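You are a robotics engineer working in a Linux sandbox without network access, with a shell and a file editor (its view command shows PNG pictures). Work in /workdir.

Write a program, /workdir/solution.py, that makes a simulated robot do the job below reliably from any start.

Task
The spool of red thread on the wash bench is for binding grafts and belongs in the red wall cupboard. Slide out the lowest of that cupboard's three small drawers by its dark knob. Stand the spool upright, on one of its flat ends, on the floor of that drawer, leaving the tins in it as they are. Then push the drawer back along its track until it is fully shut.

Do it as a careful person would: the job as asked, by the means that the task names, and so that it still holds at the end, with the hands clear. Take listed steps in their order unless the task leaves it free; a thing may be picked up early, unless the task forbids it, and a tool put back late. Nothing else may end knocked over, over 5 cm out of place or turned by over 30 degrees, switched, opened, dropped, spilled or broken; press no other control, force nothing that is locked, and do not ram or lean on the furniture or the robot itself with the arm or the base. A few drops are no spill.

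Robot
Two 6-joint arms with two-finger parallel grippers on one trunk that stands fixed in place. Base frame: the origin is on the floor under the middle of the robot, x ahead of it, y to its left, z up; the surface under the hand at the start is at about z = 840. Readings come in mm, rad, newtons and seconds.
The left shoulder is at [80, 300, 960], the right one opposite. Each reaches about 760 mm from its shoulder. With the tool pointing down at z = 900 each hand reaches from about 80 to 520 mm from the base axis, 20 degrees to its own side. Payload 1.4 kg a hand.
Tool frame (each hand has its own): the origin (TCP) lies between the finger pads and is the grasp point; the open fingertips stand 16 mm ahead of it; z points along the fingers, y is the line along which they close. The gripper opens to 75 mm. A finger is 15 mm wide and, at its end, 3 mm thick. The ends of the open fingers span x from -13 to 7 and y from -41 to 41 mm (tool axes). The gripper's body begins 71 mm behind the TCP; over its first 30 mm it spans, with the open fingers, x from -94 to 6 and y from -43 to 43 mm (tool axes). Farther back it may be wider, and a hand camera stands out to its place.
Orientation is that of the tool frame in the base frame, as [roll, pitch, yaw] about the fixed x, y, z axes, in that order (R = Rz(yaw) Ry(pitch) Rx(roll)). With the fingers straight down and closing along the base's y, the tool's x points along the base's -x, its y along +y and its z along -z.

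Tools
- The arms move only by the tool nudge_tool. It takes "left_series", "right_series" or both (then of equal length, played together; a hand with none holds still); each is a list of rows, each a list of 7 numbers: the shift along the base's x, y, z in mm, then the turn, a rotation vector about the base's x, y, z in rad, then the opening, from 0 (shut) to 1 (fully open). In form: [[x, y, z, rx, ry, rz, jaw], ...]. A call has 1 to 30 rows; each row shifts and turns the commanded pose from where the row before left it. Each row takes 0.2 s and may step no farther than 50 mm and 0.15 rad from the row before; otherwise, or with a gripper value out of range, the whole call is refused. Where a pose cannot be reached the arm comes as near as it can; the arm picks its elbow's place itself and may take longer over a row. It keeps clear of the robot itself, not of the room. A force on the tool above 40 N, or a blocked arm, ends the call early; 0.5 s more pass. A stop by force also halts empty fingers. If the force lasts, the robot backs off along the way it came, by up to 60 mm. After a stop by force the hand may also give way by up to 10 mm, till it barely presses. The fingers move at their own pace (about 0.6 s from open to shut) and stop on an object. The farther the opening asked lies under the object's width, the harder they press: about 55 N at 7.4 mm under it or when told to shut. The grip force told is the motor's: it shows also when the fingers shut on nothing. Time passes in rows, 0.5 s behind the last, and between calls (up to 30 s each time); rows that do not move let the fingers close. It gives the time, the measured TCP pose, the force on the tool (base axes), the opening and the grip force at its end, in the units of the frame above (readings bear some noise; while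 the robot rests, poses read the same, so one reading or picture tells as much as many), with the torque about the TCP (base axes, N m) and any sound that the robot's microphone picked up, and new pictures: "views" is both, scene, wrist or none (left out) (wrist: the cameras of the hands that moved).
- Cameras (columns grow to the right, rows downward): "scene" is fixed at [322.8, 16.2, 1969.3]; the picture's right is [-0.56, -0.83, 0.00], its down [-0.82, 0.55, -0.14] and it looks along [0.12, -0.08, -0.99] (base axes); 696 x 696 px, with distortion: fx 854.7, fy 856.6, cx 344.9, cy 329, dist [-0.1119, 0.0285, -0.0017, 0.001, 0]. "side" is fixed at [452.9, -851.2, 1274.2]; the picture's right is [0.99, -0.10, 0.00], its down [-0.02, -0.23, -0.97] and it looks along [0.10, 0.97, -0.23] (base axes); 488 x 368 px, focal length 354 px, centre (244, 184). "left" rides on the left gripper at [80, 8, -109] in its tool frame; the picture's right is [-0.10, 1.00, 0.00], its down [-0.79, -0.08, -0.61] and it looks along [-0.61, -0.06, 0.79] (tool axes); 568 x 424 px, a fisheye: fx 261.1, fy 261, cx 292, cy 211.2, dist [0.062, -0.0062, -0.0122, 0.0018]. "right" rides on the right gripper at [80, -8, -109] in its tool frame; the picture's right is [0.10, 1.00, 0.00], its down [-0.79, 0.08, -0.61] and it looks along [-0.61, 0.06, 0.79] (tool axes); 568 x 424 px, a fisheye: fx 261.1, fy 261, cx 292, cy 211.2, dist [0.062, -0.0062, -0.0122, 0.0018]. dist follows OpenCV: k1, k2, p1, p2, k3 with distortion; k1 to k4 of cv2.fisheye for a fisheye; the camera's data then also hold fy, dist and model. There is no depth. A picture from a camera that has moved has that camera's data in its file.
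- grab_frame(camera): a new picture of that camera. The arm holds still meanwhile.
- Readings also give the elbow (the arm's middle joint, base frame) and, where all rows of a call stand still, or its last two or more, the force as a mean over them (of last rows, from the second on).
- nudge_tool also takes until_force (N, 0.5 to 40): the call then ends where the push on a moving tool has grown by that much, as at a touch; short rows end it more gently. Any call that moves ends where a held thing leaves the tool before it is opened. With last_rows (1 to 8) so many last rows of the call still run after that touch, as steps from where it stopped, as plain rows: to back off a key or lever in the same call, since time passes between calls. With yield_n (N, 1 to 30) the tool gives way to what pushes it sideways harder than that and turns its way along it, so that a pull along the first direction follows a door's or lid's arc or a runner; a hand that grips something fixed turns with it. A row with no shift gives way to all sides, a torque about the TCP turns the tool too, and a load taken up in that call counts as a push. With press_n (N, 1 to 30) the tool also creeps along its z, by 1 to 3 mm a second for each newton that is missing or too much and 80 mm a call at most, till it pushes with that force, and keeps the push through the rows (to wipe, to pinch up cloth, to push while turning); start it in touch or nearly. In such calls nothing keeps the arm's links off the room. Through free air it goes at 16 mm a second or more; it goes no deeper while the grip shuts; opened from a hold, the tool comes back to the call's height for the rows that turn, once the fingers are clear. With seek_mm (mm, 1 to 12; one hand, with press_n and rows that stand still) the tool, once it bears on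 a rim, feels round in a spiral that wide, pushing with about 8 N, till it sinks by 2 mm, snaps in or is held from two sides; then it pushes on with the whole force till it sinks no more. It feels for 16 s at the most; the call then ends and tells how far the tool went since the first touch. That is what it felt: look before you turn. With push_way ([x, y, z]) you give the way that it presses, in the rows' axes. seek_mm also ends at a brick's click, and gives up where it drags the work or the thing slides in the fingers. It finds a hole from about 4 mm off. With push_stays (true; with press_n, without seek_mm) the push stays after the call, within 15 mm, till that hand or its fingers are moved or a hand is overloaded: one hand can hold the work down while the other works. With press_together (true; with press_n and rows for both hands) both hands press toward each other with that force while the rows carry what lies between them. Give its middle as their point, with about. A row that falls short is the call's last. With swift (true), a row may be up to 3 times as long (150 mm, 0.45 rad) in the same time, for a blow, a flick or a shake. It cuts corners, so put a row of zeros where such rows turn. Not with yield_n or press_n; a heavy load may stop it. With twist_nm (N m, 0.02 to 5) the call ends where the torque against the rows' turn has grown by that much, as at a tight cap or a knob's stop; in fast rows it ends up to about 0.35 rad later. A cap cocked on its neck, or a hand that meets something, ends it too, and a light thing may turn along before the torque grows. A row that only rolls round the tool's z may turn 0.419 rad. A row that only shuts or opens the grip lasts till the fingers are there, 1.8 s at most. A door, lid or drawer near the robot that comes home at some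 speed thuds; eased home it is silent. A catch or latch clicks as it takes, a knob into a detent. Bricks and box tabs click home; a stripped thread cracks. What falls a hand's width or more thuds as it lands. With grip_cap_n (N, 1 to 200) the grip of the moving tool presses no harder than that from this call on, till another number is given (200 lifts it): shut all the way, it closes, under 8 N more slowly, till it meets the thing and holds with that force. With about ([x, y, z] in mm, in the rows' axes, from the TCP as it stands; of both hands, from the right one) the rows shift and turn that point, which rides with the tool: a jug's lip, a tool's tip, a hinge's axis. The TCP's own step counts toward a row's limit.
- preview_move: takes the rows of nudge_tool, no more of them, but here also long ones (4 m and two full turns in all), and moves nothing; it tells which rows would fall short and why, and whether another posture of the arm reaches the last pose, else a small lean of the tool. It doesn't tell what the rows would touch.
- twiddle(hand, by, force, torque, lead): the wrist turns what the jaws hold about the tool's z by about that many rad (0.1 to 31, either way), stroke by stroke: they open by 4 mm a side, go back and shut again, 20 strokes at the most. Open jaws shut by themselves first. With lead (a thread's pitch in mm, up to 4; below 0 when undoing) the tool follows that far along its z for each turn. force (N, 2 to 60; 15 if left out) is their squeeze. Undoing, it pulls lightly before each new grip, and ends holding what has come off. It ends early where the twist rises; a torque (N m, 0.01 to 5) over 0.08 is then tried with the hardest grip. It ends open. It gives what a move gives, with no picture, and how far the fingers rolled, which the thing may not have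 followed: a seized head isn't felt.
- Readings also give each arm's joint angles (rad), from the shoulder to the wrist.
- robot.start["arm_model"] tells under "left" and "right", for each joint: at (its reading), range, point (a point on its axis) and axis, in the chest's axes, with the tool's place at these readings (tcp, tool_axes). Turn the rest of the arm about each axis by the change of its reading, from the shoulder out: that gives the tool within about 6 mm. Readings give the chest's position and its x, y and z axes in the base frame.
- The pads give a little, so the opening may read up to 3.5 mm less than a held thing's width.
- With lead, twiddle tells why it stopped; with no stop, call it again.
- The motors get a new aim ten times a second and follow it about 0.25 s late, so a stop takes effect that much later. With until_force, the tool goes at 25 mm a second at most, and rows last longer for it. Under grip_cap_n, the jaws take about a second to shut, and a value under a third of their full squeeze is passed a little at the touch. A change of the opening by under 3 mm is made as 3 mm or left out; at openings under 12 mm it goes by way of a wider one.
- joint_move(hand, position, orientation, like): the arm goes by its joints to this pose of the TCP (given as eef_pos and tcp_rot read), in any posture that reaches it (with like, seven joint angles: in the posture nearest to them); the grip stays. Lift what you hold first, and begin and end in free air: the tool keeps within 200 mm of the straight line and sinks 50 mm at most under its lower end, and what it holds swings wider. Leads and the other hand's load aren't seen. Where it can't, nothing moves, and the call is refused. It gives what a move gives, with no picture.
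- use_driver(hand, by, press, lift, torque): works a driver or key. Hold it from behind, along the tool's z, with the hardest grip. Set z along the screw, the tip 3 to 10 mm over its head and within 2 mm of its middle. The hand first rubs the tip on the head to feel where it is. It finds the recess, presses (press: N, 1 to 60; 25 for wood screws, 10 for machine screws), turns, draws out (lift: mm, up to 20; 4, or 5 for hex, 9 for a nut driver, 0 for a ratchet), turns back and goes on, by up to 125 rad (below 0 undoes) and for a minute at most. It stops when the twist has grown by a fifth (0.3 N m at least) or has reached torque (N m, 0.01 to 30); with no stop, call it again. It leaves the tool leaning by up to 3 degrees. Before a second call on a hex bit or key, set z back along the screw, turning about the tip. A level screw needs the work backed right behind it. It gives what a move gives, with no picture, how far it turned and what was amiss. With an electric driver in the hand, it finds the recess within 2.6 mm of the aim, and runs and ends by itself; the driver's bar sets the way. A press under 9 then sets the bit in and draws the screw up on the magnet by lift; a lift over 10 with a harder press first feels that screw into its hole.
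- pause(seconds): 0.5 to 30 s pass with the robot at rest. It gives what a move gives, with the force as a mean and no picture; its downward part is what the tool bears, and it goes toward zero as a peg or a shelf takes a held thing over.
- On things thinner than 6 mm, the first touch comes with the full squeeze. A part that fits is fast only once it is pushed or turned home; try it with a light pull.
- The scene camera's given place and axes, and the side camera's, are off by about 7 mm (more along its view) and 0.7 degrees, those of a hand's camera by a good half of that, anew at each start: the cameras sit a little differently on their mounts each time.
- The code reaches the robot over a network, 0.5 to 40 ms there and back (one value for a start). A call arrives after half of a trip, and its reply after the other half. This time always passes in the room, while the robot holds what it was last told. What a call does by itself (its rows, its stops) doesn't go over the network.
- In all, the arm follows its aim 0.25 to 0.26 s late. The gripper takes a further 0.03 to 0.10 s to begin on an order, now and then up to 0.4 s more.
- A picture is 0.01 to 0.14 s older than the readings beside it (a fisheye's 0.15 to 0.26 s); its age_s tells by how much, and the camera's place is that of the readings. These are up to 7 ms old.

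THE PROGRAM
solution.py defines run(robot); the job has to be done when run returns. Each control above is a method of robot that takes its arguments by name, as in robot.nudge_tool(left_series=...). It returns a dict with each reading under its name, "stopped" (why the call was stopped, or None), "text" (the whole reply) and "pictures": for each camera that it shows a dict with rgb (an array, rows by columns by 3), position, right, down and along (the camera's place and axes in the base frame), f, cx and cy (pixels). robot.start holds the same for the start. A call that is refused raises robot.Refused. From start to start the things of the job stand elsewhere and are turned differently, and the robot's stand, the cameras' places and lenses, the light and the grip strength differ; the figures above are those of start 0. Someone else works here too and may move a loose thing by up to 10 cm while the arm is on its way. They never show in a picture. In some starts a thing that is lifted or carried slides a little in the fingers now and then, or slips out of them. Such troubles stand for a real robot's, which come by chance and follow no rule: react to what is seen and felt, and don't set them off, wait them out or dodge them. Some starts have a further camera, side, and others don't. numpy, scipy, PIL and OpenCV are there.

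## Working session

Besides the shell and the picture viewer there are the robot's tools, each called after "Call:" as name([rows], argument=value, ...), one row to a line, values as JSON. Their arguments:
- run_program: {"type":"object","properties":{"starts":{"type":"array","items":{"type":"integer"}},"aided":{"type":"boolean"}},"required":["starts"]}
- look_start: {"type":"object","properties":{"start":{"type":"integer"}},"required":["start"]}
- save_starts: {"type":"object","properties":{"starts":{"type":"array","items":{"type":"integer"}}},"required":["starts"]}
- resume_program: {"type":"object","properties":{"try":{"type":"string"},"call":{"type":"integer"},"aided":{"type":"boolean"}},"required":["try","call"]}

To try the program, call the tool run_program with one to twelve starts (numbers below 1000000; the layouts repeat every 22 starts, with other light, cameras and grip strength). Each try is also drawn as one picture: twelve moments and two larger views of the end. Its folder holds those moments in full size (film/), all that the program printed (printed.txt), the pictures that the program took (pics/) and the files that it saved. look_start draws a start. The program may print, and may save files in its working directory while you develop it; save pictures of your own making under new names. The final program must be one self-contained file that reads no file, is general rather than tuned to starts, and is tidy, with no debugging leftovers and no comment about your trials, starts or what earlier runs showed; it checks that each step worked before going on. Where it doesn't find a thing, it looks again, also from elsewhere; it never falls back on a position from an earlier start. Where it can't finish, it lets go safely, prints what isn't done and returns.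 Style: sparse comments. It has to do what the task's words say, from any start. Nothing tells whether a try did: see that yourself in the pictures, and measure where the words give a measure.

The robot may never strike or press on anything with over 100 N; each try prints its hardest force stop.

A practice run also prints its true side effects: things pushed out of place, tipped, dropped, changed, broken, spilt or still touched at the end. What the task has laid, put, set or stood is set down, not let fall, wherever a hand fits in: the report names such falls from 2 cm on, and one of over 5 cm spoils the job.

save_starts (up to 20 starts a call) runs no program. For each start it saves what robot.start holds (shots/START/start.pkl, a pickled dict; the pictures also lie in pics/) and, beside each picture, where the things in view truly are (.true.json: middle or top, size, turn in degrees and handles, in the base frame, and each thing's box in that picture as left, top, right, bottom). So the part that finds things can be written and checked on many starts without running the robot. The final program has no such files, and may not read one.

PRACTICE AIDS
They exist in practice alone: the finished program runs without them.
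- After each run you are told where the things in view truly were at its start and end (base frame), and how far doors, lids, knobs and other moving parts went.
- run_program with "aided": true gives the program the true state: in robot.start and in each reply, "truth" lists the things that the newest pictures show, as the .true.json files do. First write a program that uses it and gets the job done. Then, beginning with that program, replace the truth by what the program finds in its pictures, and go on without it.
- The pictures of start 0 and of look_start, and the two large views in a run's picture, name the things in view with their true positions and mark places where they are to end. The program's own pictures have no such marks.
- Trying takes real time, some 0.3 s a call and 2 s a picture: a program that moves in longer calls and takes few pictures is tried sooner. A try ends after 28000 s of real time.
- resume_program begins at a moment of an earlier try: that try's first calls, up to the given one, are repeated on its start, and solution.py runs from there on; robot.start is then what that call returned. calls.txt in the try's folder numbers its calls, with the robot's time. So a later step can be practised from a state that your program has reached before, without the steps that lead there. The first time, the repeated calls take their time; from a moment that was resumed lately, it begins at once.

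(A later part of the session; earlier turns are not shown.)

```bash
cd /workdir && cat src/10_base.py src/30_arm.py
```

```text
"""Puts the spool of red thread into the lowest drawer of the red wall cupboard.

The left hand works the drawer, the right hand carries the spool. The arms' readings are a few millimetres
and degrees off, so each hand corrects them by fitting models of the cupboard or the spool to its pictures.
Lengths are in mm, angles in rad.
"""
import contextlib
import itertools
import math
from typing import NamedTuple

import cv2
import numpy as np
from scipy.interpolate import interp1d
from scipy.ndimage import binary_opening, map_coordinates
from scipy.spatial import cKDTree
from scipy.spatial.transform import Rotation, Slerp

AHEAD, LEFT, UP = np.eye(3)
DEG = math.pi / 180
LEVEL = np.array([[0.0, 0.0, 1.0], [0.0, 1.0, 0.0], [-1.0, 0.0, 0.0]])

# The cupboard's frame: origin at the tip of the lowest knob when shut, x into the cupboard, z up.
TRAVEL = 158.0
PITCH = 88.5
KNOB = np.array([7.6, 11.0, 11.0])
FACE, PANEL_BACK, PANEL_HALF, PANEL_LOW, PANEL_TOP = 24.0, 36.0, 168.0, -29.0, 55.5
LABEL_HALF, LABEL_LOW, LABEL_TOP = 35.2, 23.7, 48.1
SEAM = 57.3
FLOOR, WALL_IN, WALL_OUT, WALL_TOP = -18.0, 151.0, 159.0, 42.0
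KNOB_HEIGHT, BENCH_LEFT, BENCH_FRONT, BENCH_BACK = 317.0, -200.0, -288.0, 240.0

SPOOL_HALF, SPOOL_RADIUS = 22.0, 15.7
THREAD_HALF, THREAD_RADIUS = 17.85, 13.75
SOAP_HEIGHT = 18.0

FULL_GAP, KNOB_GAP, RELEASE_GAP = 75.0, 56.0, 48.0
FULL_SPAN = 516.3  # shoulder to wrist, with the elbow straight
START_HEIGHT = 44.5  # of the hands over the bench
# In a good grip the spool's axis crosses the fingers' lower edge at CROSSING (tool axes), BITE under its top.
CROSSING, LYING_CROSSING, BITE = np.array([7.0, 0.0, 4.0]), np.array([1.0, 0.0, 8.0]), 13.0


class Failed(Exception):
    """A step could not be done."""


class Missed(Failed):
    """A step went wrong in a way that is worth a new try."""


class Stopped(Missed):
    """The robot ended a move early."""


def unit(v):
    v = np.asarray(v, float)
    return v / (np.linalg.norm(v, axis=-1, keepdims=True) + 1e-12)


def rot(vector):
    return Rotation.from_rotvec(vector).as_matrix()


def rotvec(matrix):
    return Rotation.from_matrix(matrix).as_rotvec()


def aim(heading, tilt, roll=0.0):
    """Tool axes with the fingers tilted from straight down toward a heading."""
    return rot(heading * UP) @ rot(-tilt * LEFT) @ np.diag([-1.0, 1.0, -1.0]) @ rot(roll * UP)


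def grid(*ranges):
    return np.array(list(itertools.product(*ranges)), float)


def box_distance(points, low, high):
    d = np.maximum(np.asarray(low) - points, points - np.asarray(high))
    return np.linalg.norm(np.maximum(d, 0), axis=-1) + np.minimum(d.max(-1), 0)


def hand_parts(gap):
    """The two fingers and the gripper's body as point sets in tool axes."""
    profile = ((16, 3, -8), (5, 5, -16), (-10, 7, -27), (-20, 11, -33), (-30, 15.5, -40), (-40, 20, -55),
               (-50, 23, -90), (-62, 24, -94))
    finger = np.array([[x, gap / 2 + y, z] for z, thick, back in profile for x in (7, back) for y in (0, thick)])
    return finger, finger * [1, -1, 1], grid((6, -20, -94), np.linspace(-43, 43, 5), (-62, -70, -78, -86))


def hand_points(gap):
    """Points on the right hand, its wrist and its camera, in tool axes."""
    wrist = [[-44 + 29 * math.cos(a), 29 * math.sin(a), z]
             for a in (-1.5, -0.7, 0, 0.7, 1.5) for z in range(-190, -80, 20)]
    stalk = grid(range(-15, 80, 8), (-12, 4), (-127, -118))
    camera = [89, -9, -121] + 12.5 * grid((-1, 0, 1), (-1, 1), (-1, 0, 1)) @ rot(-0.66 * LEFT).T
    return np.concatenate([*hand_parts(gap), wrist, stalk, camera])


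WRIST_MOTOR = grid((-140, -112, -84), (-28, 0, 28), (-195, -166, -137))


class Arm:
    """One arm. Its poses are the true ones as far as known: the readings with bias and twist applied."""

    def __init__(self, robot, side):
        self.robot, self.side = robot, side
        self.base = np.array([60.0, 300.0 if side == "left" else -300.0, robot.start["chest position"][2]])
        self.bias, self.twist = np.zeros(3), np.eye(3)
        self.read(robot.start)
        self.command, self.trim = (self.read_p, self.read_R), np.zeros(6)
        self.jaw = min(self.gap / FULL_GAP, 1.0)
        view = View(robot.start["pictures"][side])
        self.given_mount = (view.p - self.read_p) @ self.read_R
        self.mounts = []
        self.calibrate(view)

    def read(self, reply):
        self.read_p = np.array(reply[self.side + "_eef_pos"], float)
        self.read_R = Rotation.from_euler("xyz", reply[self.side + "_tcp_rot"]).as_matrix()
        self.gap = reply[self.side + "_finger_gap"]

    @property
    def p(self):
        return self.read_p + self.bias

    @property
    def R(self):
        return self.twist @ self.read_R

    @property
    def mount(self):
        return self.given_mount + (np.median(self.mounts, 0) if self.mounts else 0)

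    def calibrate(self, view):
        if self.gap > 50:
            steps = (-12, -6, 0, 6, 12)
            guesses = self.mounts[-3:] if len(self.mounts) > 1 else grid(steps, steps[1:-1], steps)
            shift, share = fit_fingers(view, self.read_p, self.read_R, self.gap, guesses)
            if share > 0.7:
                self.mounts.append(shift)

    def look(self):
        view = View(self.robot.grab_frame(camera=self.side)["pictures"][self.side])
        self.calibrate(view)
        view.p, view.R = self.p + self.R @ self.mount, self.twist @ view.R
        for part in hand_parts(self.gap):
            view.cover(self.p + part @ self.R.T)
        return view

    def correct(self, shift, turn):
        """Takes over a change of the camera's place."""
        eye = self.p + self.R @ self.mount + shift
        self.twist = rot(turn) @ self.twist
        self.bias = eye - self.R @ self.mount - self.read_p

    def wrist(self, p, R):
        """For tool poses as read: the line from the shoulder to the wrist, and the way of the next link."""
        centre = p - R @ [44, 0, 166.5] - self.base
        outward = unit(centre * [1, 1, 0])
        normal = np.cross(UP, outward)
        link = unit(R[..., 2] - np.sum(R[..., 2] * normal, -1, keepdims=True) * normal)
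        return centre - 74 * link - 20 * outward, link

    def span(self, p, R):
        return np.linalg.norm(self.wrist(p - self.bias, self.twist.T @ R)[0], axis=-1)

    def posture(self, p, R):
        """Elbow and wrist for a tool pose, and the room left to the joints' limits in mm."""
        R = self.twist.T @ R
        wrist, link = self.wrist(p - self.bias, R)
        outward = unit(wrist * [1, 1, 0])
        normal = np.cross(UP, outward)
        span, slope = np.linalg.norm(wrist), math.atan2(wrist @ outward, wrist[2])
        upper = slope - math.acos(np.clip((span ** 2 + 264 ** 2 - 252.3 ** 2) / (2 * 264 * span), -1, 1))
        elbow = 264 * (math.sin(upper) * outward + math.cos(upper) * UP)
        forearm = wrist - elbow
        bend = math.atan2(np.cross(forearm, link) @ normal, forearm @ link) - 0.24
        roll = math.acos(np.clip(R[:, 0] @ np.cross(normal, link), -1, 1))
        slack = min(1.536 - abs(bend), 1.53 - abs(math.asin(R[:, 2] @ normal)), 2.06 - roll)
        shoulder = self.base + 20 * outward + self.bias
        return shoulder + elbow, shoulder + wrist, min(FULL_SPAN - span, span - 200, 100 * slack)

    def send(self, rows):
        """Plays rows. Where they are stopped or fall short, the robot drops the rest of the command."""
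        short = False
        for first in range(0, len(rows), 30):
            series = [[*map(float, row), float(self.jaw)] for row in rows[first:first + 30]]
            reply = self.robot.nudge_tool(**{self.side + "_series": series})
            self.read(reply)
            short = short or "out of reach" in reply["text"]
            if short or reply["stopped"]:
                self.command, self.trim = (self.read_p, self.read_R), np.zeros(6)
            if reply["stopped"]:
                raise Stopped(reply["stopped"])

    def move(self, *poses, pace=30.0, rigid=False):
        """Goes smoothly through poses, at most pace mm a row.

        A rigid move keeps the elbow still: near full stretch, friction makes the hand jerk when it bends.
        """
        points, turns = [self.command[0]], [self.command[1]]
        for p, R in poses:
            p, R = p - self.bias + self.trim[:3], rot(self.trim[3:]) @ self.twist.T @ R
            if rigid:
                line = self.wrist(p, R)[0]
                p = p - line + unit(line) * np.linalg.norm(self.wrist(*self.command)[0])
            points.append(p)
            turns.append(R)
        turns = Rotation.from_matrix(turns)
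        lengths = np.maximum(np.linalg.norm(np.diff(points, axis=0), axis=1),
                             300 * (turns[1:] * turns[:-1].inv()).magnitude())
        marks = np.r_[0, np.cumsum(lengths + 1e-3)]
        t = np.linspace(0, 1, math.ceil(1.5 * marks[-1] / pace) + 1)
        along = np.minimum(marks[-1] * t * t * (3 - 2 * t), marks[-1])
        path, axes = interp1d(marks, points, axis=0)(along), Slerp(marks, turns)(along)
        rows = np.c_[np.diff(path, axis=0), (axes[1:] * axes[:-1].inv()).as_rotvec()]
        self.command = points[-1], turns[-1].as_matrix()
        self.send([*rows, np.zeros(6)])

    def travel(self, *poses):
        self.trim = np.zeros(6)
        self.move(*poses)

    def step(self, p, R, pace, rigid=False, tolerance=0.0):
        """Moves, then leads the command by what the soft joints leave over; tells whether that is in tolerance."""
        self.move((p, R), pace=pace, rigid=rigid)
        miss = np.r_[p - self.p, rotvec(R @ self.R.T)]
        if rigid:
            outward = unit(self.wrist(*self.command)[0])
            miss[:3] -= (miss[:3] @ outward) * outward
        if max(np.linalg.norm(miss[:3]), 100 * np.linalg.norm(miss[3:])) < tolerance:
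            return True
        limit = np.repeat([18, 4 * DEG], 3)
        self.trim = np.clip(self.trim + 0.7 * miss, -limit, limit)
        return False

    def settle(self, p, R, tolerance=2.0, pace=12.0, rigid=False):
        for _ in range(7):
            if self.step(p, R, pace, rigid, tolerance):
                return

    def lower(self, p, R, doubt=5):
        """Sinks from above a pose until the hand meets something, which is expected within doubt of that pose."""
        stalls = 0
        for depth in np.arange(-doubt - 1, doubt + 11, 2):
            before = self.p[2]
            self.move((p - depth * UP, R), pace=2, rigid=True)
            stalls = stalls + 1 if before - self.p[2] < 0.8 and self.p[2] < p[2] + doubt else 0
            if stalls >= 1.5 + doubt / 10 or self.p[2] < p[2] - doubt - 1:
                return

    def grip(self, gap):
        self.jaw = gap / FULL_GAP
        self.send(np.zeros((4, 6)))
```

```bash
cd /workdir && cat src/40_job.py
```

```text
class Job:
    def __init__(self, robot):
        self.robot = robot
        self.left, self.right = Arm(robot, "left"), Arm(robot, "right")
        self.bench = self.right.p[2] - START_HEIGHT
        self.cupboard = Cupboard([620, 0, self.bench + KNOB_HEIGHT])
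        self.left_rest = np.array([390, 200, self.bench + 250]), aim(-0.4, 1.3)
        self.right_rest = np.array([400, -330, self.bench + 190]), aim(0, 38 * DEG)
        self.lane = self.leaves = self.held = None
        self.trail, self.carried = [], False

    @property
    def edge(self):
        return self.cupboard.origin[1] + BENCH_LEFT

    def over_bench(self, height):
        """Rows and columns of points over the part of the bench that the right hand reaches."""
        xs, ys = self.cupboard.origin[0] + np.arange(BENCH_FRONT, BENCH_BACK, 4), self.edge - np.arange(0, 360, 4)
        return grid(xs, ys, (self.bench + height,)).reshape(len(xs), -1, 3)

    def overhead(self, spread=24):
        """A scene picture placed by the cupboard, and the shift of the camera that this took."""
        for _ in range(2):
            view = View(self.robot.grab_frame(camera="scene")["pictures"]["scene"])
            steps = np.arange(-spread, spread + 1, 3)
            sigma = [spread, spread, 12, 0.008, 0.008, 0.008, 0.01 + 0.02 * self.cupboard.out]
            x, found = self.cupboard.best_fit(view, grid(steps, steps, (-15, 0, 15)), [np.zeros(3)], sigma)
            if found[0, 0] > 25:
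                view.move(x[:3], x[3:6])
                return view, x[:3]
        return None, np.zeros(3)

    def register(self, arm, view, spread=4.0, lean=1.2 * DEG, play=0.01):
        """Corrects an arm and the drawer's travel by a picture of the cupboard; tells whether it was seen."""
        steps = np.linspace(-4, 4, 2 * int(spread ** 0.5 * 3) + 1) * spread
        shifts = grid((-spread, 0, spread), steps, steps)
        turns = [k * lean * view.R[:, 2] for k in (-1, 0, 1)]
        x, found = self.cupboard.best_fit(view, shifts, turns, [spread] * 3 + [lean] * 3 + [play])
        hit, seen = found.sum(0)
        if found[0, 0] < 15 or hit < 0.55 * seen:
            return False
        arm.correct(x[:3], x[3:6])
        self.cupboard.out += x[6]
        return True

    def find_cupboard(self):
        left, cupboard = self.left, self.cupboard
        left.travel((left.p + [-20, 0, 90], left.R), self.left_rest)
        self.right.travel((self.right.p + 90 * UP, self.right.R), self.right_rest)
        cupboard.origin[:2] -= self.overhead(120)[1][:2]
        for aside, spread in ((0, 15), (50, 30), (-40, 40)):
            left.travel((cupboard.origin + [-170, aside, 0], LEVEL))
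            if self.register(left, left.look(), spread, 4 * DEG):
                shared = left.bias * [0.5, 0.5, 0]
                cupboard.origin, left.bias = cupboard.origin - shared, left.bias - shared
                return
        raise Failed("the red cupboard was not found")

    def face_knob(self, play, distance=55):
        """Brings the left hand before the knob and measures from there."""
        for back, aside in ((0, 0), (20, 25), (35, -15)):
            self.left.settle(self.cupboard.knob + [-distance - back, aside, 0], LEVEL, tolerance=5, pace=25)
            if self.register(self.left, self.left.look(), 7, 2 * DEG, play):
                return
        raise Failed("the lowest knob was not seen")

    def take_knob(self, play):
        left = self.left
        for _ in range(3):
            left.jaw = KNOB_GAP / FULL_GAP
            self.face_knob(play)
            left.settle(self.cupboard.knob - 22 * AHEAD, LEVEL)
            self.register(left, left.look())
            left.settle(self.cupboard.knob + 3 * AHEAD, LEVEL, pace=8)
            left.grip(0)
            if 17 < left.gap < 25:
                return
            left.grip(KNOB_GAP)
        raise Failed("the knob could not be gripped")

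    def slide_drawer(self, goal, play):
        """Leads the drawer by its knob until it meets an end of its track, and lets go."""
        left, cupboard = self.left, self.cupboard
        self.take_knob(play)
        way = math.copysign(1, cupboard.out - goal) * AHEAD
        start, R = left.p, left.R
        left.trim = np.r_[left.command[0] - left.read_p, rotvec(left.command[1] @ left.read_R.T)]
        length, ordered, done, stalls = abs(goal - cupboard.out), 0.0, 0.0, 0
        with contextlib.suppress(Stopped):
            while stalls < 3 and ordered < length + 60:
                ordered += max(length - done - 12, 3.5)
                left.move((start + ordered * way, R), pace=9 if length - done > 20 else 1.0)
                done, before = (left.p - start) @ way, done
                stalls = stalls + 1 if done - before < 1.3 and done > length - 8 else 0
            # Eases off only in part, so that the drawer stays against its stop until the fingers are open.
            left.move((start + (ordered - 6) * way, R), pace=3)
        cupboard.out = float(np.clip(cupboard.out - (left.p - start)[0], 0, TRAVEL))
        left.grip(KNOB_GAP)

    def open_drawer(self):
        for attempt in range(3):
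            self.slide_drawer(TRAVEL, 6 if attempt else 0.01)
            self.face_knob(6)
            if self.cupboard.out > TRAVEL - 6:
                self.free_left_hand()
                return
        raise Failed("the drawer did not come out")

    def shut_drawer(self):
        for _ in range(3):
            self.slide_drawer(0, 4)
            self.face_knob(6, 110)  # from here all three fronts are in view
            if self.cupboard.out < 1.2:
                return
        raise Failed("it did not go fully home")

    def free_left_hand(self):
        left = self.left
        if left.gap < 40:
            left.grip(KNOB_GAP)
        left.travel((np.r_[min(left.p[0], self.cupboard.knob[0] - 50), left.p[1:]], left.R), self.left_rest)

    def survey(self):
        """Finds the plant's leaves, and a strip of the drawer's floor that is clear of the green tins."""
        view, _ = self.overhead()
        if view is None:
            raise Failed("the open drawer was not seen")
        places = self.over_bench(170)
        at = view.project(places)
        seen, red, blue = view.shows(at), sample(view.red, at), sample(view.blue, at)
        green = seen & (red < np.median(red[seen]) - 0.55) & (blue < np.median(blue[seen]) + 0.2)
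        self.leaves = cKDTree(places[green, :2])

        xs, ys = np.arange(-100, -20, 3), np.arange(-140, 141, 2)
        red = sample(view.red, view.project(self.cupboard.origin + grid(xs, ys, (FLOOR + 15,)))).reshape(len(xs), -1)
        green = red < np.percentile(red, 80, axis=1, keepdims=True) - 0.3
        taken = np.r_[-WALL_IN, ys[green.mean(0) > 0.25], WALL_IN]
        widest = np.argmax(np.diff(taken))
        if taken[widest + 1] - taken[widest] < 75:
            raise Failed("there is no free place in the drawer")
        self.lane = min(taken[widest:widest + 2].mean(), taken[widest] + 60)

    def guess_spool(self, view):
        """Rough centres of what may be the spool, by its size in the picture and its height on the bench."""
        for middle, size in thread_blobs(view)[:4]:
            ray = view.rays(middle)
            by_size = math.sqrt(4 * THREAD_HALF * THREAD_RADIUS * max(math.hypot(*ray[:2]) ** 2, 0.3) / size)
            drop = view.p[2] - self.bench - SPOOL_HALF
            doubt = 14 + 0.05 * by_size
            miss = drop + ray[2] * by_size
            gain = -ray[2] * (0.12 * by_size) ** 2 / ((0.12 * by_size * ray[2]) ** 2 + doubt ** 2)
            centre = view.p + (by_size + gain * miss + 0.5 * THREAD_RADIUS) * ray
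            if by_size < 900 and abs(miss) < 3 * doubt + 0.5 * abs(drop):
                yield centre

    def spot_spool(self, view, lean=3 * DEG, known=None):
        """The spool as it stands or lies on the bench, if the picture shows it.

        Since the bench is level and its height known, this also corrects the arm and the picture.
        """
        arm = self.right

        def on_bench(centre, axis):
            return Spool(np.r_[centre[:2], self.bench + (SPOOL_HALF if axis[2] else SPOOL_RADIUS)], axis)

        def fit(spool, spread, turn, guess):
            pivot, leans = (arm.p, lean) if spool.upright else (spool.centre, np.radians([0.3, 0.3, turn]))
            return fit_spool(view, spool, pivot, spread, leans, guess)

        fits, guesses = [], list(self.guess_spool(view))
        if known is not None:
            fits = [fit(known, 2, 3, None if known.upright else np.zeros(3))]
        for axes in ([UP], [rot(k * 30 * DEG * UP)[0] for k in range(6)]):
            for guess, axis in itertools.product(guesses, axes):
                expected = on_bench(guess, axis)
                spool, share = fit(expected, (60, 60, 10), 20, guess - expected.centre)
                if share > 0.75:
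                    fits.append((spool, share))
            if known is not None or any(share > 0.85 for _, share in fits):
                break
        spool, share = max(fits, key=lambda fit: fit[1], default=(None, 0))
        if share < 0.6:
            return None
        axis = UP if spool.upright else unit(spool.axis * [1, 1, 0])
        turn = np.cross(spool.axis, axis)
        resting = on_bench(arm.p + rot(turn) @ (spool.centre - arm.p), axis)
        shift = resting.centre + rot(turn) @ (view.p - spool.centre) - view.p
        arm.correct(shift, turn)
        view.move(shift, turn)
        return resting

    def follow(self, spool, lean, limit):
        """Measures the spool again from where the hand is."""
        seen = self.spot_spool(self.right.look(), lean, spool)
        if seen is None or seen.upright != spool.upright or math.dist(seen.centre, spool.centre) > limit:
            raise Missed("the spool did not stay in its place")
        return seen

    def clutter(self, view, spool):
        """Places on the bench that hold something pale, such as soap, or are hidden and not beside the spool."""
        places = self.over_bench(15)
        at = view.project(places)
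        seen, tint = view.shows(at), sample(view.blue - view.red, at)
        taken = np.where(seen, tint > np.median(tint[seen]) + 0.4, np.linalg.norm(places - spool, axis=-1) > 60)
        return places[binary_opening(taken, iterations=2), :2]

    def bench_room(self, points, clutter):
        """How far points keep from the bench and the clutter on it."""
        height = points[:, 2] - self.bench
        off_bench = np.maximum(height, points[:, 1] - self.edge - 15)
        off_clutter = np.maximum(height - SOAP_HEIGHT, clutter.query(points[:, :2])[0] - 6)
        return min(off_bench.min(), off_clutter.min())

    def overlook(self, target):
        """A pose beside the cupboard from which the right hand sees a place on the bench and its surroundings."""
        x, y, _ = self.cupboard.origin
        p = np.array([np.clip(target[0] - 145, 340, min(x - 10, 595)), min(y - 285, target[1]), self.bench + 125])
        p[1] = max(p[1], y - 310 - max(x - 60 - p[0], 0))
        return p, aim(math.atan2(target[1] - p[1], target[0] - p[0] + 140), 32 * DEG)

    def find_spool(self):
        """The spool, and the offsets from it of the clutter on the bench."""
        arm = self.right
        p, R = self.right_rest
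        for pose in ((p, R), (p - 30 * UP, aim(0, 8 * DEG)), (p + [30, -90, 0], aim(0.4, 35 * DEG)),
                     (p + [0, -40, 0], aim(-0.6, 30 * DEG))):
            arm.travel(pose)
            for guess in list(self.guess_spool(arm.look()))[:2]:
                for _ in range(2):
                    arm.travel(self.overlook(guess))
                    view = arm.look()
                    spool = self.spot_spool(view)
                    if spool is None:
                        break
                    if math.dist(self.overlook(spool.centre)[0], self.overlook(guess)[0]) < 35:
                        return spool, self.clutter(view, spool.centre) - spool.centre[:2]
                    guess = spool.centre
        raise Failed("the spool was not found on the bench")

    def grip_options(self, spool):
        """Ways to grip the spool, the best first: cost, the hand's angles, the end that is held, and the crossing.

        Rolling the hand swings its camera up from the bench, so that it can reach out flatter and farther.
        """
        if spool.upright:
            wanted = math.acos(-self.plan_descent()[-1][1][2, 2]) / DEG
            options = [((tilt - wanted) ** 2 / 30 + 0.12 * abs(heading) + 2 * shy, (heading, tilt, 0),
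                        (SPOOL_HALF - BITE + 0.6 * shy) * UP, CROSSING + shy * UP)
                       for heading, tilt, shy in grid(range(-60, 61, 2), range(36, 76), range(0, 9, 2))]
            options += [(tilt + abs(roll) + 0.12 * abs(heading) + 3 * shy + 60, (heading, tilt, roll),
                         (SPOOL_HALF - BITE) * UP, CROSSING + shy * UP)
                        for heading, tilt, roll, shy in
                        grid(range(-24, 25, 4), range(60, 85), (-40, -35, -30, 30, 35, 40), range(0, 9, 2))]
        else:
            ends = [(end, math.atan2(-end[1], -end[0]) / DEG) for end in (spool.axis, -spool.axis)]
            options = [((tilt - 46) ** 2 / 10 + (heading - along) ** 2 / 60 + 0.05 * abs(heading), (heading, tilt, 0),
                        (SPOOL_HALF - BITE) * end, LYING_CROSSING)
                       for heading, tilt in grid(range(-90, 91, 2), range(36, 56)) for end, along in ends
                       if abs(heading - along) < 35]
        return sorted(options, key=lambda option: option[0])

    def plan_grip(self, spool, clutter, least_slack):
        """The best grip that keeps clear of everything.

        Gives the hand's axes and its offsets from the spool: at the grip, above it, and clear of the cupboard.
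        """
        arm, hand, clutter = self.right, hand_points(FULL_GAP), cKDTree(spool.centre[:2] + clutter)
        best, plan = math.inf, None
        for cost, angles, end, crossing in self.grip_options(spool):
            if cost > best:
                break
            R = aim(*np.radians(angles))
            p = spool.centre + end - R @ crossing
            if arm.span(p, R) > FULL_SPAN - least_slack:
                continue
            elbow, wrist, slack = arm.posture(p, R)
            points, motors = p + hand @ R.T, p + WRIST_MOTOR @ R.T
            room = self.bench_room(points, clutter)
            if room < 4 or slack < least_slack:
                continue
            lift = max(30, 30 + self.bench - points[:, 2].min())
            back = -unit(R[:, 2] * [1, 1, 0])
            above = lift * UP + np.clip(arm.span(p + lift * UP, R) - arm.span(p, R), 0, 15) * back
            clear = above + 25 * UP + 28 * back - np.clip(p[1] - self.edge + 130, 0, 30) * LEFT
            swept = np.r_[np.linspace(0 * above, above, 3), np.linspace(above, clear, 5)][:, None]
            headroom = min(self.cupboard.clearance(motors + swept).min(),
                           self.cupboard.clearance(np.linspace(elbow + 50 * UP, wrist, 8) + swept).min() - 38)
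            high = np.r_[points[points[:, 2] > self.bench + 60], motors]
            cost += 4 * max(11 - room, 0) + 3 * max(8 - slack, 0) + max(50 - headroom, 0) ** 2 / 60
            cost += 0.15 * self.leaves.query_ball_point(high[:, :2], 25, return_length=True).max()
            if headroom > 6 and cost < best:
                best, plan = cost, (R, p - spool.centre + [0 * above, above, clear])
        if plan is None:
            raise Failed("the hand cannot reach the spool where it is")
        return plan

    def check_hold(self, view):
        """Measures where the spool sits in the hand."""
        arm = self.right
        if arm.gap < 20:
            raise Missed("the spool slipped from the fingers")
        spool = self.held.moved(arm.p, arm.R)
        fits = [fit_spool(view, spool, arm.p, 5, 6 * DEG, k * spool.axis) for k in (0, -5, 5, -10)]
        seen, share = max(fits, key=lambda fit: fit[1])
        if share > 0.6:
            spool, self.held = seen, seen.moved(-arm.p @ arm.R, arm.R.T)
        view.cover(spool.rims())

    def back_out(self):
        """Takes the right hand out through the poses by which it came."""
        while self.trail:
            p, R, rigid = self.trail[-1]
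            self.right.settle(p, R, 8 if rigid else 30, 8 if rigid else 22, rigid)
            self.trail.pop()

    def close_in(self, spool, clutter):
        """Brings the open fingers round the spool, and gives it as last seen."""
        arm = self.right
        R, (grip, above, clear) = self.plan_grip(spool, clutter, -15)
        arm.travel((spool.centre + clear, R))
        for attempt in range(5):
            spool = self.follow(spool, (1 if attempt else 3) * DEG, 25)
            over = spool.centre + above
            if attempt == 0 or arm.posture(spool.centre + grip, R)[2] < 1:
                R, (grip, above, clear) = self.plan_grip(spool, clutter, 1)
            elif math.dist(over, arm.p) < 4 and abs(arm.span(over, R) - arm.span(arm.p, arm.R)) < 3:
                break
            self.trail = [(spool.centre + clear, R, False)]
            arm.settle(spool.centre + above, R, 3)
        self.trail.append((spool.centre + above, R, True))
        for offset in (grip + 10.5 * unit(above - grip), grip, grip):
            if math.dist(spool.centre + offset, arm.p) > 2.5:
                arm.settle(spool.centre + offset, R, rigid=True)
                if spool.upright and (arm.p + arm.R @ arm.mount)[2] > self.bench + 10:
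                    spool = self.follow(spool, 0.3 * DEG, 12)
        flange = spool.centre + (SPOOL_HALF - 4) * UP
        if math.dist(spool.centre + grip, arm.p) > 9 or (flange - arm.p) @ arm.R[:, 2] > 13:
            raise Missed("the fingers did not get round the spool")
        return spool

    def pick_spool(self):
        arm = self.right
        arm.jaw = 1.0
        spool = self.close_in(*self.find_spool())
        arm.grip(0)
        if not 24 < arm.gap < 35:
            arm.grip(FULL_GAP)
            raise Missed("the fingers did not close on the spool")
        centre, axis = spool.moved(-arm.p @ arm.R, arm.R.T)
        self.held = Spool(centre * [1, 0, 1], unit(axis * [1, 0, 1]))
        self.back_out()
        self.check_hold(arm.look())

    def set_down(self):
        """Stands the spool on a free part of the bench near the robot, where the arm sags least."""
        arm = self.right
        arm.bias, arm.twist = np.zeros(3), np.eye(3)
        arm.travel(self.right_rest)
        view = arm.look()
        self.check_hold(view)
        clutter = cKDTree(self.clutter(view, arm.p))
        places = grid(range(470, 521, 10), self.edge - np.arange(70, 261, 10))
        off_middle = np.linalg.norm(places - places.mean(0), axis=1)
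        place = places[np.argmax(np.minimum(clutter.query(places)[0], 110) - 0.05 * off_middle)]
        options = []
        for heading, tilt in grid((0, -115), range(-50, 66)) * DEG:
            R = aim(heading, tilt)
            spool = self.held.moved(0, R)
            p = np.r_[place - spool.centre[:2], self.bench - spool.rims()[:, 2].min()]
            slack = min(arm.posture(p + height * UP, R)[2] for height in (0, 70))
            if slack > 10 and self.bench_room(p + hand_points(FULL_GAP) @ R.T, clutter) > 10:
                options.append((abs(spool.axis[2]), p, R))
        if not options:
            raise Failed("there is no place to set the spool down")
        _, p, R = max(options, key=lambda option: option[0])
        arm.travel((p + 90 * UP, R))
        self.trail = [(p + 70 * UP, R, False), (p + 25 * UP, R, True)]
        for above, _, _ in self.trail:
            arm.settle(above, R, 4, 20)
        arm.lower(p, R, doubt=8)
        arm.grip(FULL_GAP)
        self.held = None
        self.back_out()

    def plan_descent(self, slacks=(8, 16, 30, 50)):
        """Poses that lower the spool to the drawer's floor with the elbow kept still.

        The camera hangs below the hand, so the drawer's front has to pass between it and the gripper's body.
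        """
        arm, cupboard, heights = self.right, self.cupboard, np.arange(90, -1, -10)
        plans = []
        for tilt in np.arange(54, 79, 0.5) * DEG:
            axes = np.array([aim(0, tilt + 0.15 * DEG * height) for height in heights])
            up = axes[-1][2]
            spool = self.held or Spool(CROSSING - (SPOOL_HALF - BITE) * up, up)
            lean = math.acos(min(abs(spool.axis @ up), 1)) / DEG
            points = np.r_[hand_points(RELEASE_GAP), spool.rims()] @ axes.swapaxes(1, 2)
            for slack in slacks:
                path = cupboard.origin + grid((-35,), (self.lane,), FLOOR - (spool.rims() @ up).min() + heights)
                for _ in range(3):
                    path[:, 0] -= (arm.span(path, axes) - FULL_SPAN + slack) / 0.8
                if lean < 22 and -80 < path[-1, 0] - cupboard.origin[0] < 0:
                    room = cupboard.clearance(path[:, None] + points).min()
                    plans.append((min(room, 12) - lean ** 2 / 100, room, list(zip(path, axes))))
        _, room, poses = max(plans, key=lambda plan: plan[0], default=(0, -1, None))
        if room < 0:
            raise Missed("the spool is not held so that it fits into the drawer")
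        return poses

    def place_spool(self):
        """Carries the spool into the drawer and lets go once it stands on the floor."""
        arm, origin, R = self.right, self.cupboard.origin, aim(0, 86 * DEG)
        beside, over = origin + [-150, -285, 150], origin + [-130, self.lane, 150]
        self.plan_descent()
        arm.travel((np.r_[beside[:2], max(self.bench + 170, arm.p[2])], R), (beside, R))
        self.trail, self.carried = [(beside, R, False), (over, R, False)], True
        for stage, (spread, lean) in enumerate(((12, 3 * DEG), (4, 1.2 * DEG), (2.5, 0.7 * DEG))):
            pose = self.plan_descent()[0] if stage == 2 else (over + stage * np.array([35, 0, -15]), R)
            arm.settle(*pose, tolerance=6 - stage, pace=20)
            view = arm.look()
            self.check_hold(view)
            if not self.register(arm, view, spread, lean, 3 - stage) and stage == 1:
                raise Failed("the open drawer was not seen")
        poses = self.plan_descent([FULL_SPAN - arm.span(arm.p, arm.R)])
        for before, pose in zip(poses, poses[1:-1]):
            self.trail.append((*before, True))
            arm.step(*pose, pace=6, rigid=True)
        self.trail.append((*poses[-2], True))
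        arm.lower(*poses[-1])
        arm.grip(RELEASE_GAP)
        self.held = None

    def spool_stands(self):
        """Whether the scene camera shows the spool's round, pale top in the drawer."""
        view, _ = self.overhead()
        if view is None:
            return False
        tops = self.cupboard.origin + grid(np.arange(-105, 10, 2), np.arange(-135, 136, 2), (FLOOR + 2 * SPOOL_HALF,))
        ring = np.array([rot(k * math.pi / 8 * UP)[0] for k in range(16)])
        light = np.log(view.rgb[..., 1] + 6)
        inside, outside = (sample(light, view.project(tops[:, None] + (SPOOL_RADIUS + d) * ring)) for d in (-4, 4))
        return np.sort(inside - outside, 1)[:, 2].max() > 0.25

    def free_right_hand(self):
        """Brings the right hand to its rest; a spool that is still in it goes back on the bench."""
        self.back_out()
        if self.right.gap < 20:
            self.held = None
        if self.held is not None:
            self.set_down()
        self.right.travel(self.right_rest)

    def stow_spool(self):
        """After a slip, a stop or a poor hold, it begins anew from what is seen."""
        trouble, failures = None, 0
        for _ in range(10):
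            try:
                self.free_right_hand()
                if self.carried and self.spool_stands():
                    return
                self.pick_spool()
                self.place_spool()
            except Failed as reason:
                trouble, failures = reason, failures + (not isinstance(reason, Missed))
                if failures == 2:
                    break
        raise Failed(trouble or "it was not seen there")

    def run(self):
        """Does the job, and lists what is not done."""
        undone, mishaps = [], (Failed, self.robot.Refused)
        try:
            self.find_cupboard()
            self.open_drawer()
            self.survey()
            self.stow_spool()
        except mishaps as reason:
            undone.append(f"the spool does not stand in the drawer ({reason})")
            for _ in range(2):
                with contextlib.suppress(*mishaps):
                    self.free_right_hand()
        try:
            if self.trail:
                raise Failed("the right hand is not clear of it")
            if self.cupboard.out > 2:
                self.shut_drawer()
        except mishaps as reason:
            undone.append(f"the drawer is not shut ({reason})")
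        with contextlib.suppress(*mishaps):
            self.free_left_hand()
        return undone


def run(robot):
    undone = Job(robot).run()
    print("Not done: " + "; ".join(undone) if undone else "Done: the spool stands in the drawer, and that is shut.")
```

```bash
cd /workdir && cat solution.py; ls runs | tail -20; tail -22 runs/039_start5034/calls.txt; cat runs/039_start5034/printed.txt
```

```text
def run(robot):
    s = robot.start
    print("start", s.get("left_eef_pos"), s.get("left_tcp_rot"), s.get("left_contact_force"), s.get("left_finger_gap"), s.get("stopped"))
    print(s.get("left_joint angles"), s.get("text", "")[:200])
035_start5024
036_start5024
037_start303
038_start602
038_start607
038_start611
038_start613
038_start629
038_start635
039_start5033
039_start5034
039_start5035
039_start5036
039_start5037
039_start5038
039_start5039
039_start5040
039_start5041
039_start5042
039_start5043
94 140.0 s nudge_tool
95 140.0 s grab_frame
96 141.9 s nudge_tool
97 142.8 s nudge_tool
98 142.8 s grab_frame
99 144.7 s nudge_tool
100 145.6 s nudge_tool
101 147.3 s nudge_tool
102 153.0 s nudge_tool
103 155.7 s nudge_tool
104 157.7 s nudge_tool
105 159.6 s nudge_tool
106 161.5 s nudge_tool
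107 163.4 s nudge_tool
108 165.3 s nudge_tool
109 167.2 s nudge_tool
110 168.2 s nudge_tool
111 172.1 s nudge_tool
112 175.4 s nudge_tool
113 176.9 s nudge_tool
114 177.7 s nudge_tool
115 182.0 s nudge_tool
Not done: the drawer is not shut (stopped in row 1 (left hand): the force on the tool passed its limit at 47 N (the readings are from after the stop); the commanded pose is now the measured one)
```

Call:
resume_program(try="039_start5034", call=110, aided=true)

```text
start 5034: the program ran to its end; ended at 168 s after 0 calls; force stops 0; side effects: orchard cupboard grafting is still touched; picture: runs/040_start5034/film.png
truly, at the start (base frame, mm): grafting drawer middle [742.0, -30.0, 1158.0], slid to 0.0 (shut 0.0, open 158.0); thread spool middle [657.0, -292.0, 862.0], turned 124.0 degrees; soap tablet middle [440.0, -334.0, 849.0], turned -90.0 degrees; soap tablet middle [440.0, -389.0, 849.0], turned -78.0 degrees; soap tablet middle [510.0, -334.0, 849.0], turned -66.0 degrees; soap tablet middle [510.0, -389.0, 849.0], turned -54.0 degrees; well pump switch middle [526.0, 325.0, 752.0], turned to -30.0 degrees (shut -30.0, open 30.0); priming cock middle [565.0, 432.0, 830.0], turned to -0.0 degrees (shut 0.0, open 90.0); peg drawer middle [573.0, -456.0, 702.0], slid to 0.0 (shut 0.0, open 360.0); dish cloth middle [490.0, -616.0, 841.0], its own corners [[358.0, -544.0, 841.0], [359.0, -548.0, 843.0], [619.0, -548.0, 843.0], [620.0, -547.0, 841.0]], 53% lying open; hand pump lever middle [220.0, 636.0, 993.0], turned to -0.0 degrees (shut 0.0, open 35.0); pot of basil middle [760.0, -521.0, 965.0], turned -90.0 degrees; suction valve middle [385.0, 600.0, 580.0], turned to 90.0 degrees (shut 0.0, open 90.0)
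truly, at the end (base frame, mm): grafting drawer middle [742.0, -30.0, 1158.0], slid to -0.0 (shut 0.0, open 158.0); thread spool middle [771.0, -125.0, 1161.0], turned 135.0 degrees; plant tag drawer middle [742.0, -30.0, 1247.0], slid to 0.0 (shut 0.0, open 158.0); soap tablet middle [440.0, -334.0, 849.0], turned -90.0 degrees; soap tablet middle [440.0, -389.0, 849.0], turned -78.0 degrees; raffia drawer middle [742.0, -30.0, 1335.0], slid to 0.0 (shut 0.0, open 158.0); soap tablet middle [510.0, -334.0, 849.0], turned -66.0 degrees; soap tablet middle [510.0, -389.0, 849.0], turned -54.0 degrees; well pump plug middle [888.0, -20.0, 950.0], turned -90.0 degrees; button drawer middle [786.0, -333.0, 1276.0], slid to 0.0 (shut 0.0, open 115.0); dish cloth middle [490.0, -616.0, 841.0], its own corners [[358.0, -544.0, 841.0], [359.0, -548.0, 843.0], [619.0, -548.0, 843.0], [620.0, -547.0, 841.0]], 53% lying open; peg drawer middle [573.0, -456.0, 702.0], slid to 0.0 (shut 0.0, open 360.0); pot of basil middle [760.0, -521.0, 965.0], turned -90.0 degrees
truly, parts that move: grafting drawer slides from 0 (shut) to 158 (open) mm: 0 at the start, 0 to 158.4 on the way, -0 at the end; well pump switch turns from -30 (shut) to 30 (open) degrees: -30 at the start, -30 to -30 on the way, -30 at the end; priming cock turns from 0 (shut) to 90 (open) degrees: -0 at the start, -0 to -0 on the way, -0 at the end; peg drawer slides from 0 (shut) to 360 (open) mm: 0 at the start, 0 to 0 on the way, 0 at the end; hand pump lever turns from 0 (shut) to 35 (open) degrees: -0 at the start, -0 to -0 on the way, -0 at the end; suction valve turns from 0 (shut) to 90 (open) degrees: 90 at the start, 90 to 90 on the way, 90 at the end; plant tag drawer slides from 0 (shut) to 158 (open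) mm: 0 at the start, 0 to 0 on the way, 0 at the end; raffia drawer slides from 0 (shut) to 158 (open) mm: 0 at the start, 0 to 0 on the way, 0 at the end
start [649.0, -22.5, 1147.1] [2.088, 1.417, 2.145] [-11.9, 2.1, 3.6] 21.1 None
[0.67, 1.049, 0.0, 0.271, 0.353, 2.302, -0.066] time_s: 168.2
left_eef_pos: [649.0, -22.5, 1147.1]
left_tcp_rot: [2.088, 1.417, 2.145]
left_contact_force: [-11.9, 2.1, 3.6]
left_wrist_torque: [-0.4, -0.14, -0.07]
left_finger_gap: 21.1
left_grip_for
```

Call:
resume_program(try="039_start5034", call=111, aided=true)

```text
start 5034: the program ran to its end; ended at 172 s after 0 calls; force stops 0; side effects: orchard cupboard grafting is still touched; picture: runs/041_start5034/film.png
truly, at the start (base frame, mm): grafting drawer middle [742.0, -30.0, 1158.0], slid to 0.0 (shut 0.0, open 158.0); thread spool middle [657.0, -292.0, 862.0], turned 124.0 degrees; soap tablet middle [440.0, -334.0, 849.0], turned -90.0 degrees; soap tablet middle [440.0, -389.0, 849.0], turned -78.0 degrees; soap tablet middle [510.0, -334.0, 849.0], turned -66.0 degrees; soap tablet middle [510.0, -389.0, 849.0], turned -54.0 degrees; well pump switch middle [526.0, 325.0, 752.0], turned to -30.0 degrees (shut -30.0, open 30.0); priming cock middle [565.0, 432.0, 830.0], turned to -0.0 degrees (shut 0.0, open 90.0); peg drawer middle [573.0, -456.0, 702.0], slid to 0.0 (shut 0.0, open 360.0); dish cloth middle [490.0, -616.0, 841.0], its own corners [[358.0, -544.0, 841.0], [359.0, -548.0, 843.0], [619.0, -548.0, 843.0], [620.0, -547.0, 841.0]], 53% lying open; hand pump lever middle [220.0, 636.0, 993.0], turned to -0.0 degrees (shut 0.0, open 35.0); pot of basil middle [760.0, -521.0, 965.0], turned -90.0 degrees; suction valve middle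 [385.0, 600.0, 580.0], turned to 90.0 degrees (shut 0.0, open 90.0)
truly, at the end (base frame, mm): grafting drawer middle [742.0, -30.0, 1158.0], slid to -0.0 (shut 0.0, open 158.0); plant tag drawer middle [742.0, -30.0, 1247.0], slid to 0.0 (shut 0.0, open 158.0); soap tablet middle [440.0, -334.0, 849.0], turned -90.0 degrees; soap tablet middle [440.0, -389.0, 849.0], turned -78.0 degrees; raffia drawer middle [742.0, -30.0, 1335.0], slid to 0.0 (shut 0.0, open 158.0); soap tablet middle [510.0, -334.0, 849.0], turned -66.0 degrees; soap tablet middle [510.0, -389.0, 849.0], turned -54.0 degrees; well pump plug middle [888.0, -20.0, 950.0], turned -90.0 degrees; button drawer middle [786.0, -333.0, 1276.0], slid to 0.0 (shut 0.0, open 115.0); dish cloth middle [490.0, -616.0, 841.0], its own corners [[358.0, -544.0, 841.0], [359.0, -548.0, 843.0], [619.0, -548.0, 843.0], [620.0, -547.0, 841.0]], 53% lying open; peg drawer middle [573.0, -456.0, 702.0], slid to 0.0 (shut 0.0, open 360.0); pot of basil middle [760.0, -521.0, 965.0], turned -90.0 degrees
truly, parts that move: grafting drawer slides from 0 (shut) to 158 (open) mm: 0 at the start, 0 to 0 on the way, -0 at the end; well pump switch turns from -30 (shut) to 30 (open) degrees: -30 at the start, -30 to -30 on the way, -30 at the end; priming cock turns from 0 (shut) to 90 (open) degrees: -0 at the start, -0 to -0 on the way, -0 at the end; peg drawer slides from 0 (shut) to 360 (open) mm: 0 at the start, 0 to 0 on the way, 0 at the end; hand pump lever turns from 0 (shut) to 35 (open) degrees: -0 at the start, -0 to -0 on the way, -0 at the end; suction valve turns from 0 (shut) to 90 (open) degrees: 90 at the start, 90 to 90 on the way, 90 at the end; plant tag drawer slides from 0 (shut) to 158 (open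) mm: 0 at the start, 0 to 0 on the way, 0 at the end; raffia drawer slides from 0 (shut) to 158 (open) mm: 0 at the start, 0 to 0 on the way, 0 at the end
start [649.2, -21.9, 1146.7] [2.063, 1.414, 2.126] [-14.0, 0.6, 5.1] 20.7 None
[0.67, 1.061, 0.0, 0.248, 0.361, 2.307, -0.072] time_s: 172.1
left_eef_pos: [649.2, -21.9, 1146.7]
left_tcp_rot: [2.063, 1.414, 2.126]
left_contact_force: [-14.0, 0.6, 5.1]
left_wrist_torque: [-0.5, -0.17, -0.15]
left_finger_gap: 20.7
left_grip_for
```

```bash
cd /workdir && cat > solution.py <<'EOF'
def run(robot):
    s = robot.start
    print([l for l in s.get("text", "").splitlines() if not l.startswith(("right_", "chest"))])
EOF
ls runs/039_start5034; head -3 runs/039_start5034/calls.txt; cat runs/041_start5034/printed.txt
```

```text
calls.txt
film
film.png
pics
printed.txt
solution.py
1 6.2 s nudge_tool
2 10.0 s nudge_tool
3 10.0 s grab_frame
start [649.2, -21.9, 1146.7] [2.063, 1.414, 2.126] [-14.0, 0.6, 5.1] 20.7 None
[0.67, 1.061, 0.0, 0.248, 0.361, 2.307, -0.072] time_s: 172.1
left_eef_pos: [649.2, -21.9, 1146.7]
left_tcp_rot: [2.063, 1.414, 2.126]
left_contact_force: [-14.0, 0.6, 5.1]
left_wrist_torque: [-0.5, -0.17, -0.15]
left_finger_gap: 20.7
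left_grip_for
```

Call:
resume_program(try="039_start5034", call=112, aided=true)

```text
start 5034: the program ran to its end; ended at 175 s after 0 calls; force stops 0; side effects: orchard cupboard grafting is still touched; picture: runs/042_start5034/film.png
truly, at the start (base frame, mm): grafting drawer middle [742.0, -30.0, 1158.0], slid to 0.0 (shut 0.0, open 158.0); thread spool middle [657.0, -292.0, 862.0], turned 124.0 degrees; soap tablet middle [440.0, -334.0, 849.0], turned -90.0 degrees; soap tablet middle [440.0, -389.0, 849.0], turned -78.0 degrees; soap tablet middle [510.0, -334.0, 849.0], turned -66.0 degrees; soap tablet middle [510.0, -389.0, 849.0], turned -54.0 degrees; well pump switch middle [526.0, 325.0, 752.0], turned to -30.0 degrees (shut -30.0, open 30.0); priming cock middle [565.0, 432.0, 830.0], turned to -0.0 degrees (shut 0.0, open 90.0); peg drawer middle [573.0, -456.0, 702.0], slid to 0.0 (shut 0.0, open 360.0); dish cloth middle [490.0, -616.0, 841.0], its own corners [[358.0, -544.0, 841.0], [359.0, -548.0, 843.0], [619.0, -548.0, 843.0], [620.0, -547.0, 841.0]], 53% lying open; hand pump lever middle [220.0, 636.0, 993.0], turned to -0.0 degrees (shut 0.0, open 35.0); pot of basil middle [760.0, -521.0, 965.0], turned -90.0 degrees; suction valve middle [385.0, 600.0, 580.0], turned to 90.0 degrees (shut 0.0, open 90.0)
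truly, at the end (base frame, mm): grafting drawer middle [742.0, -30.0, 1158.0], slid to -0.0 (shut 0.0, open 158.0); plant tag drawer middle [742.0, -30.0, 1247.0], slid to 0.0 (shut 0.0, open 158.0); soap tablet middle [440.0, -334.0, 849.0], turned -90.0 degrees; soap tablet middle [440.0, -389.0, 849.0], turned -78.0 degrees; raffia drawer middle [742.0, -30.0, 1335.0], slid to 0.0 (shut 0.0, open 158.0); soap tablet middle [510.0, -334.0, 849.0], turned -66.0 degrees; soap tablet middle [510.0, -389.0, 849.0], turned -54.0 degrees; well pump plug middle [888.0, -20.0, 950.0], turned -90.0 degrees; button drawer middle [786.0, -333.0, 1276.0], slid to 0.0 (shut 0.0, open 115.0); dish cloth middle [490.0, -616.0, 841.0], its own corners [[358.0, -544.0, 841.0], [359.0, -548.0, 843.0], [619.0, -548.0, 843.0], [620.0, -547.0, 841.0]], 53% lying open; peg drawer middle [573.0, -456.0, 702.0], slid to 0.0 (shut 0.0, open 360.0); pot of basil middle [760.0, -521.0, 965.0], turned -90.0 degrees
truly, parts that move: grafting drawer slides from 0 (shut) to 158 (open) mm: 0 at the start, 0 to 0 on the way, -0 at the end; well pump switch turns from -30 (shut) to 30 (open) degrees: -30 at the start, -30 to -30 on the way, -30 at the end; priming cock turns from 0 (shut) to 90 (open) degrees: -0 at the start, -0 to -0 on the way, -0 at the end; peg drawer slides from 0 (shut) to 360 (open) mm: 0 at the start, 0 to 0 on the way, 0 at the end; hand pump lever turns from 0 (shut) to 35 (open) degrees: -0 at the start, -0 to -0 on the way, -0 at the end; suction valve turns from 0 (shut) to 90 (open) degrees: 90 at the start, 90 to 90 on the way, 90 at the end; plant tag drawer slides from 0 (shut) to 158 (open) mm: 0 at the start, 0 to 0 on the way, 0 at the end; raffia drawer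 slides from 0 (shut) to 158 (open) mm: 0 at the start, 0 to 0 on the way, 0 at the end
['time_s: 175.4', 'left_eef_pos: [649.8, -21.9, 1146.2]', 'left_tcp_rot: [2.007, 1.412, 2.079]', 'left_contact_force: [-17.0, 0.7, 5.7]', 'left_wrist_torque: [-0.22, 0.14, -0.28]', 'left_finger_gap: 21.1', 'left_grip_force: 56.5', 'left_joint angles: [0.674, 1.086, 0.0, 0.209, 0.367, 2.318, -0.082]', 'left_elbow: [258.1, 142.1, 1082.9]', "left joints allow a turn about the tool's z of: [0.0, -2.094]"]
```

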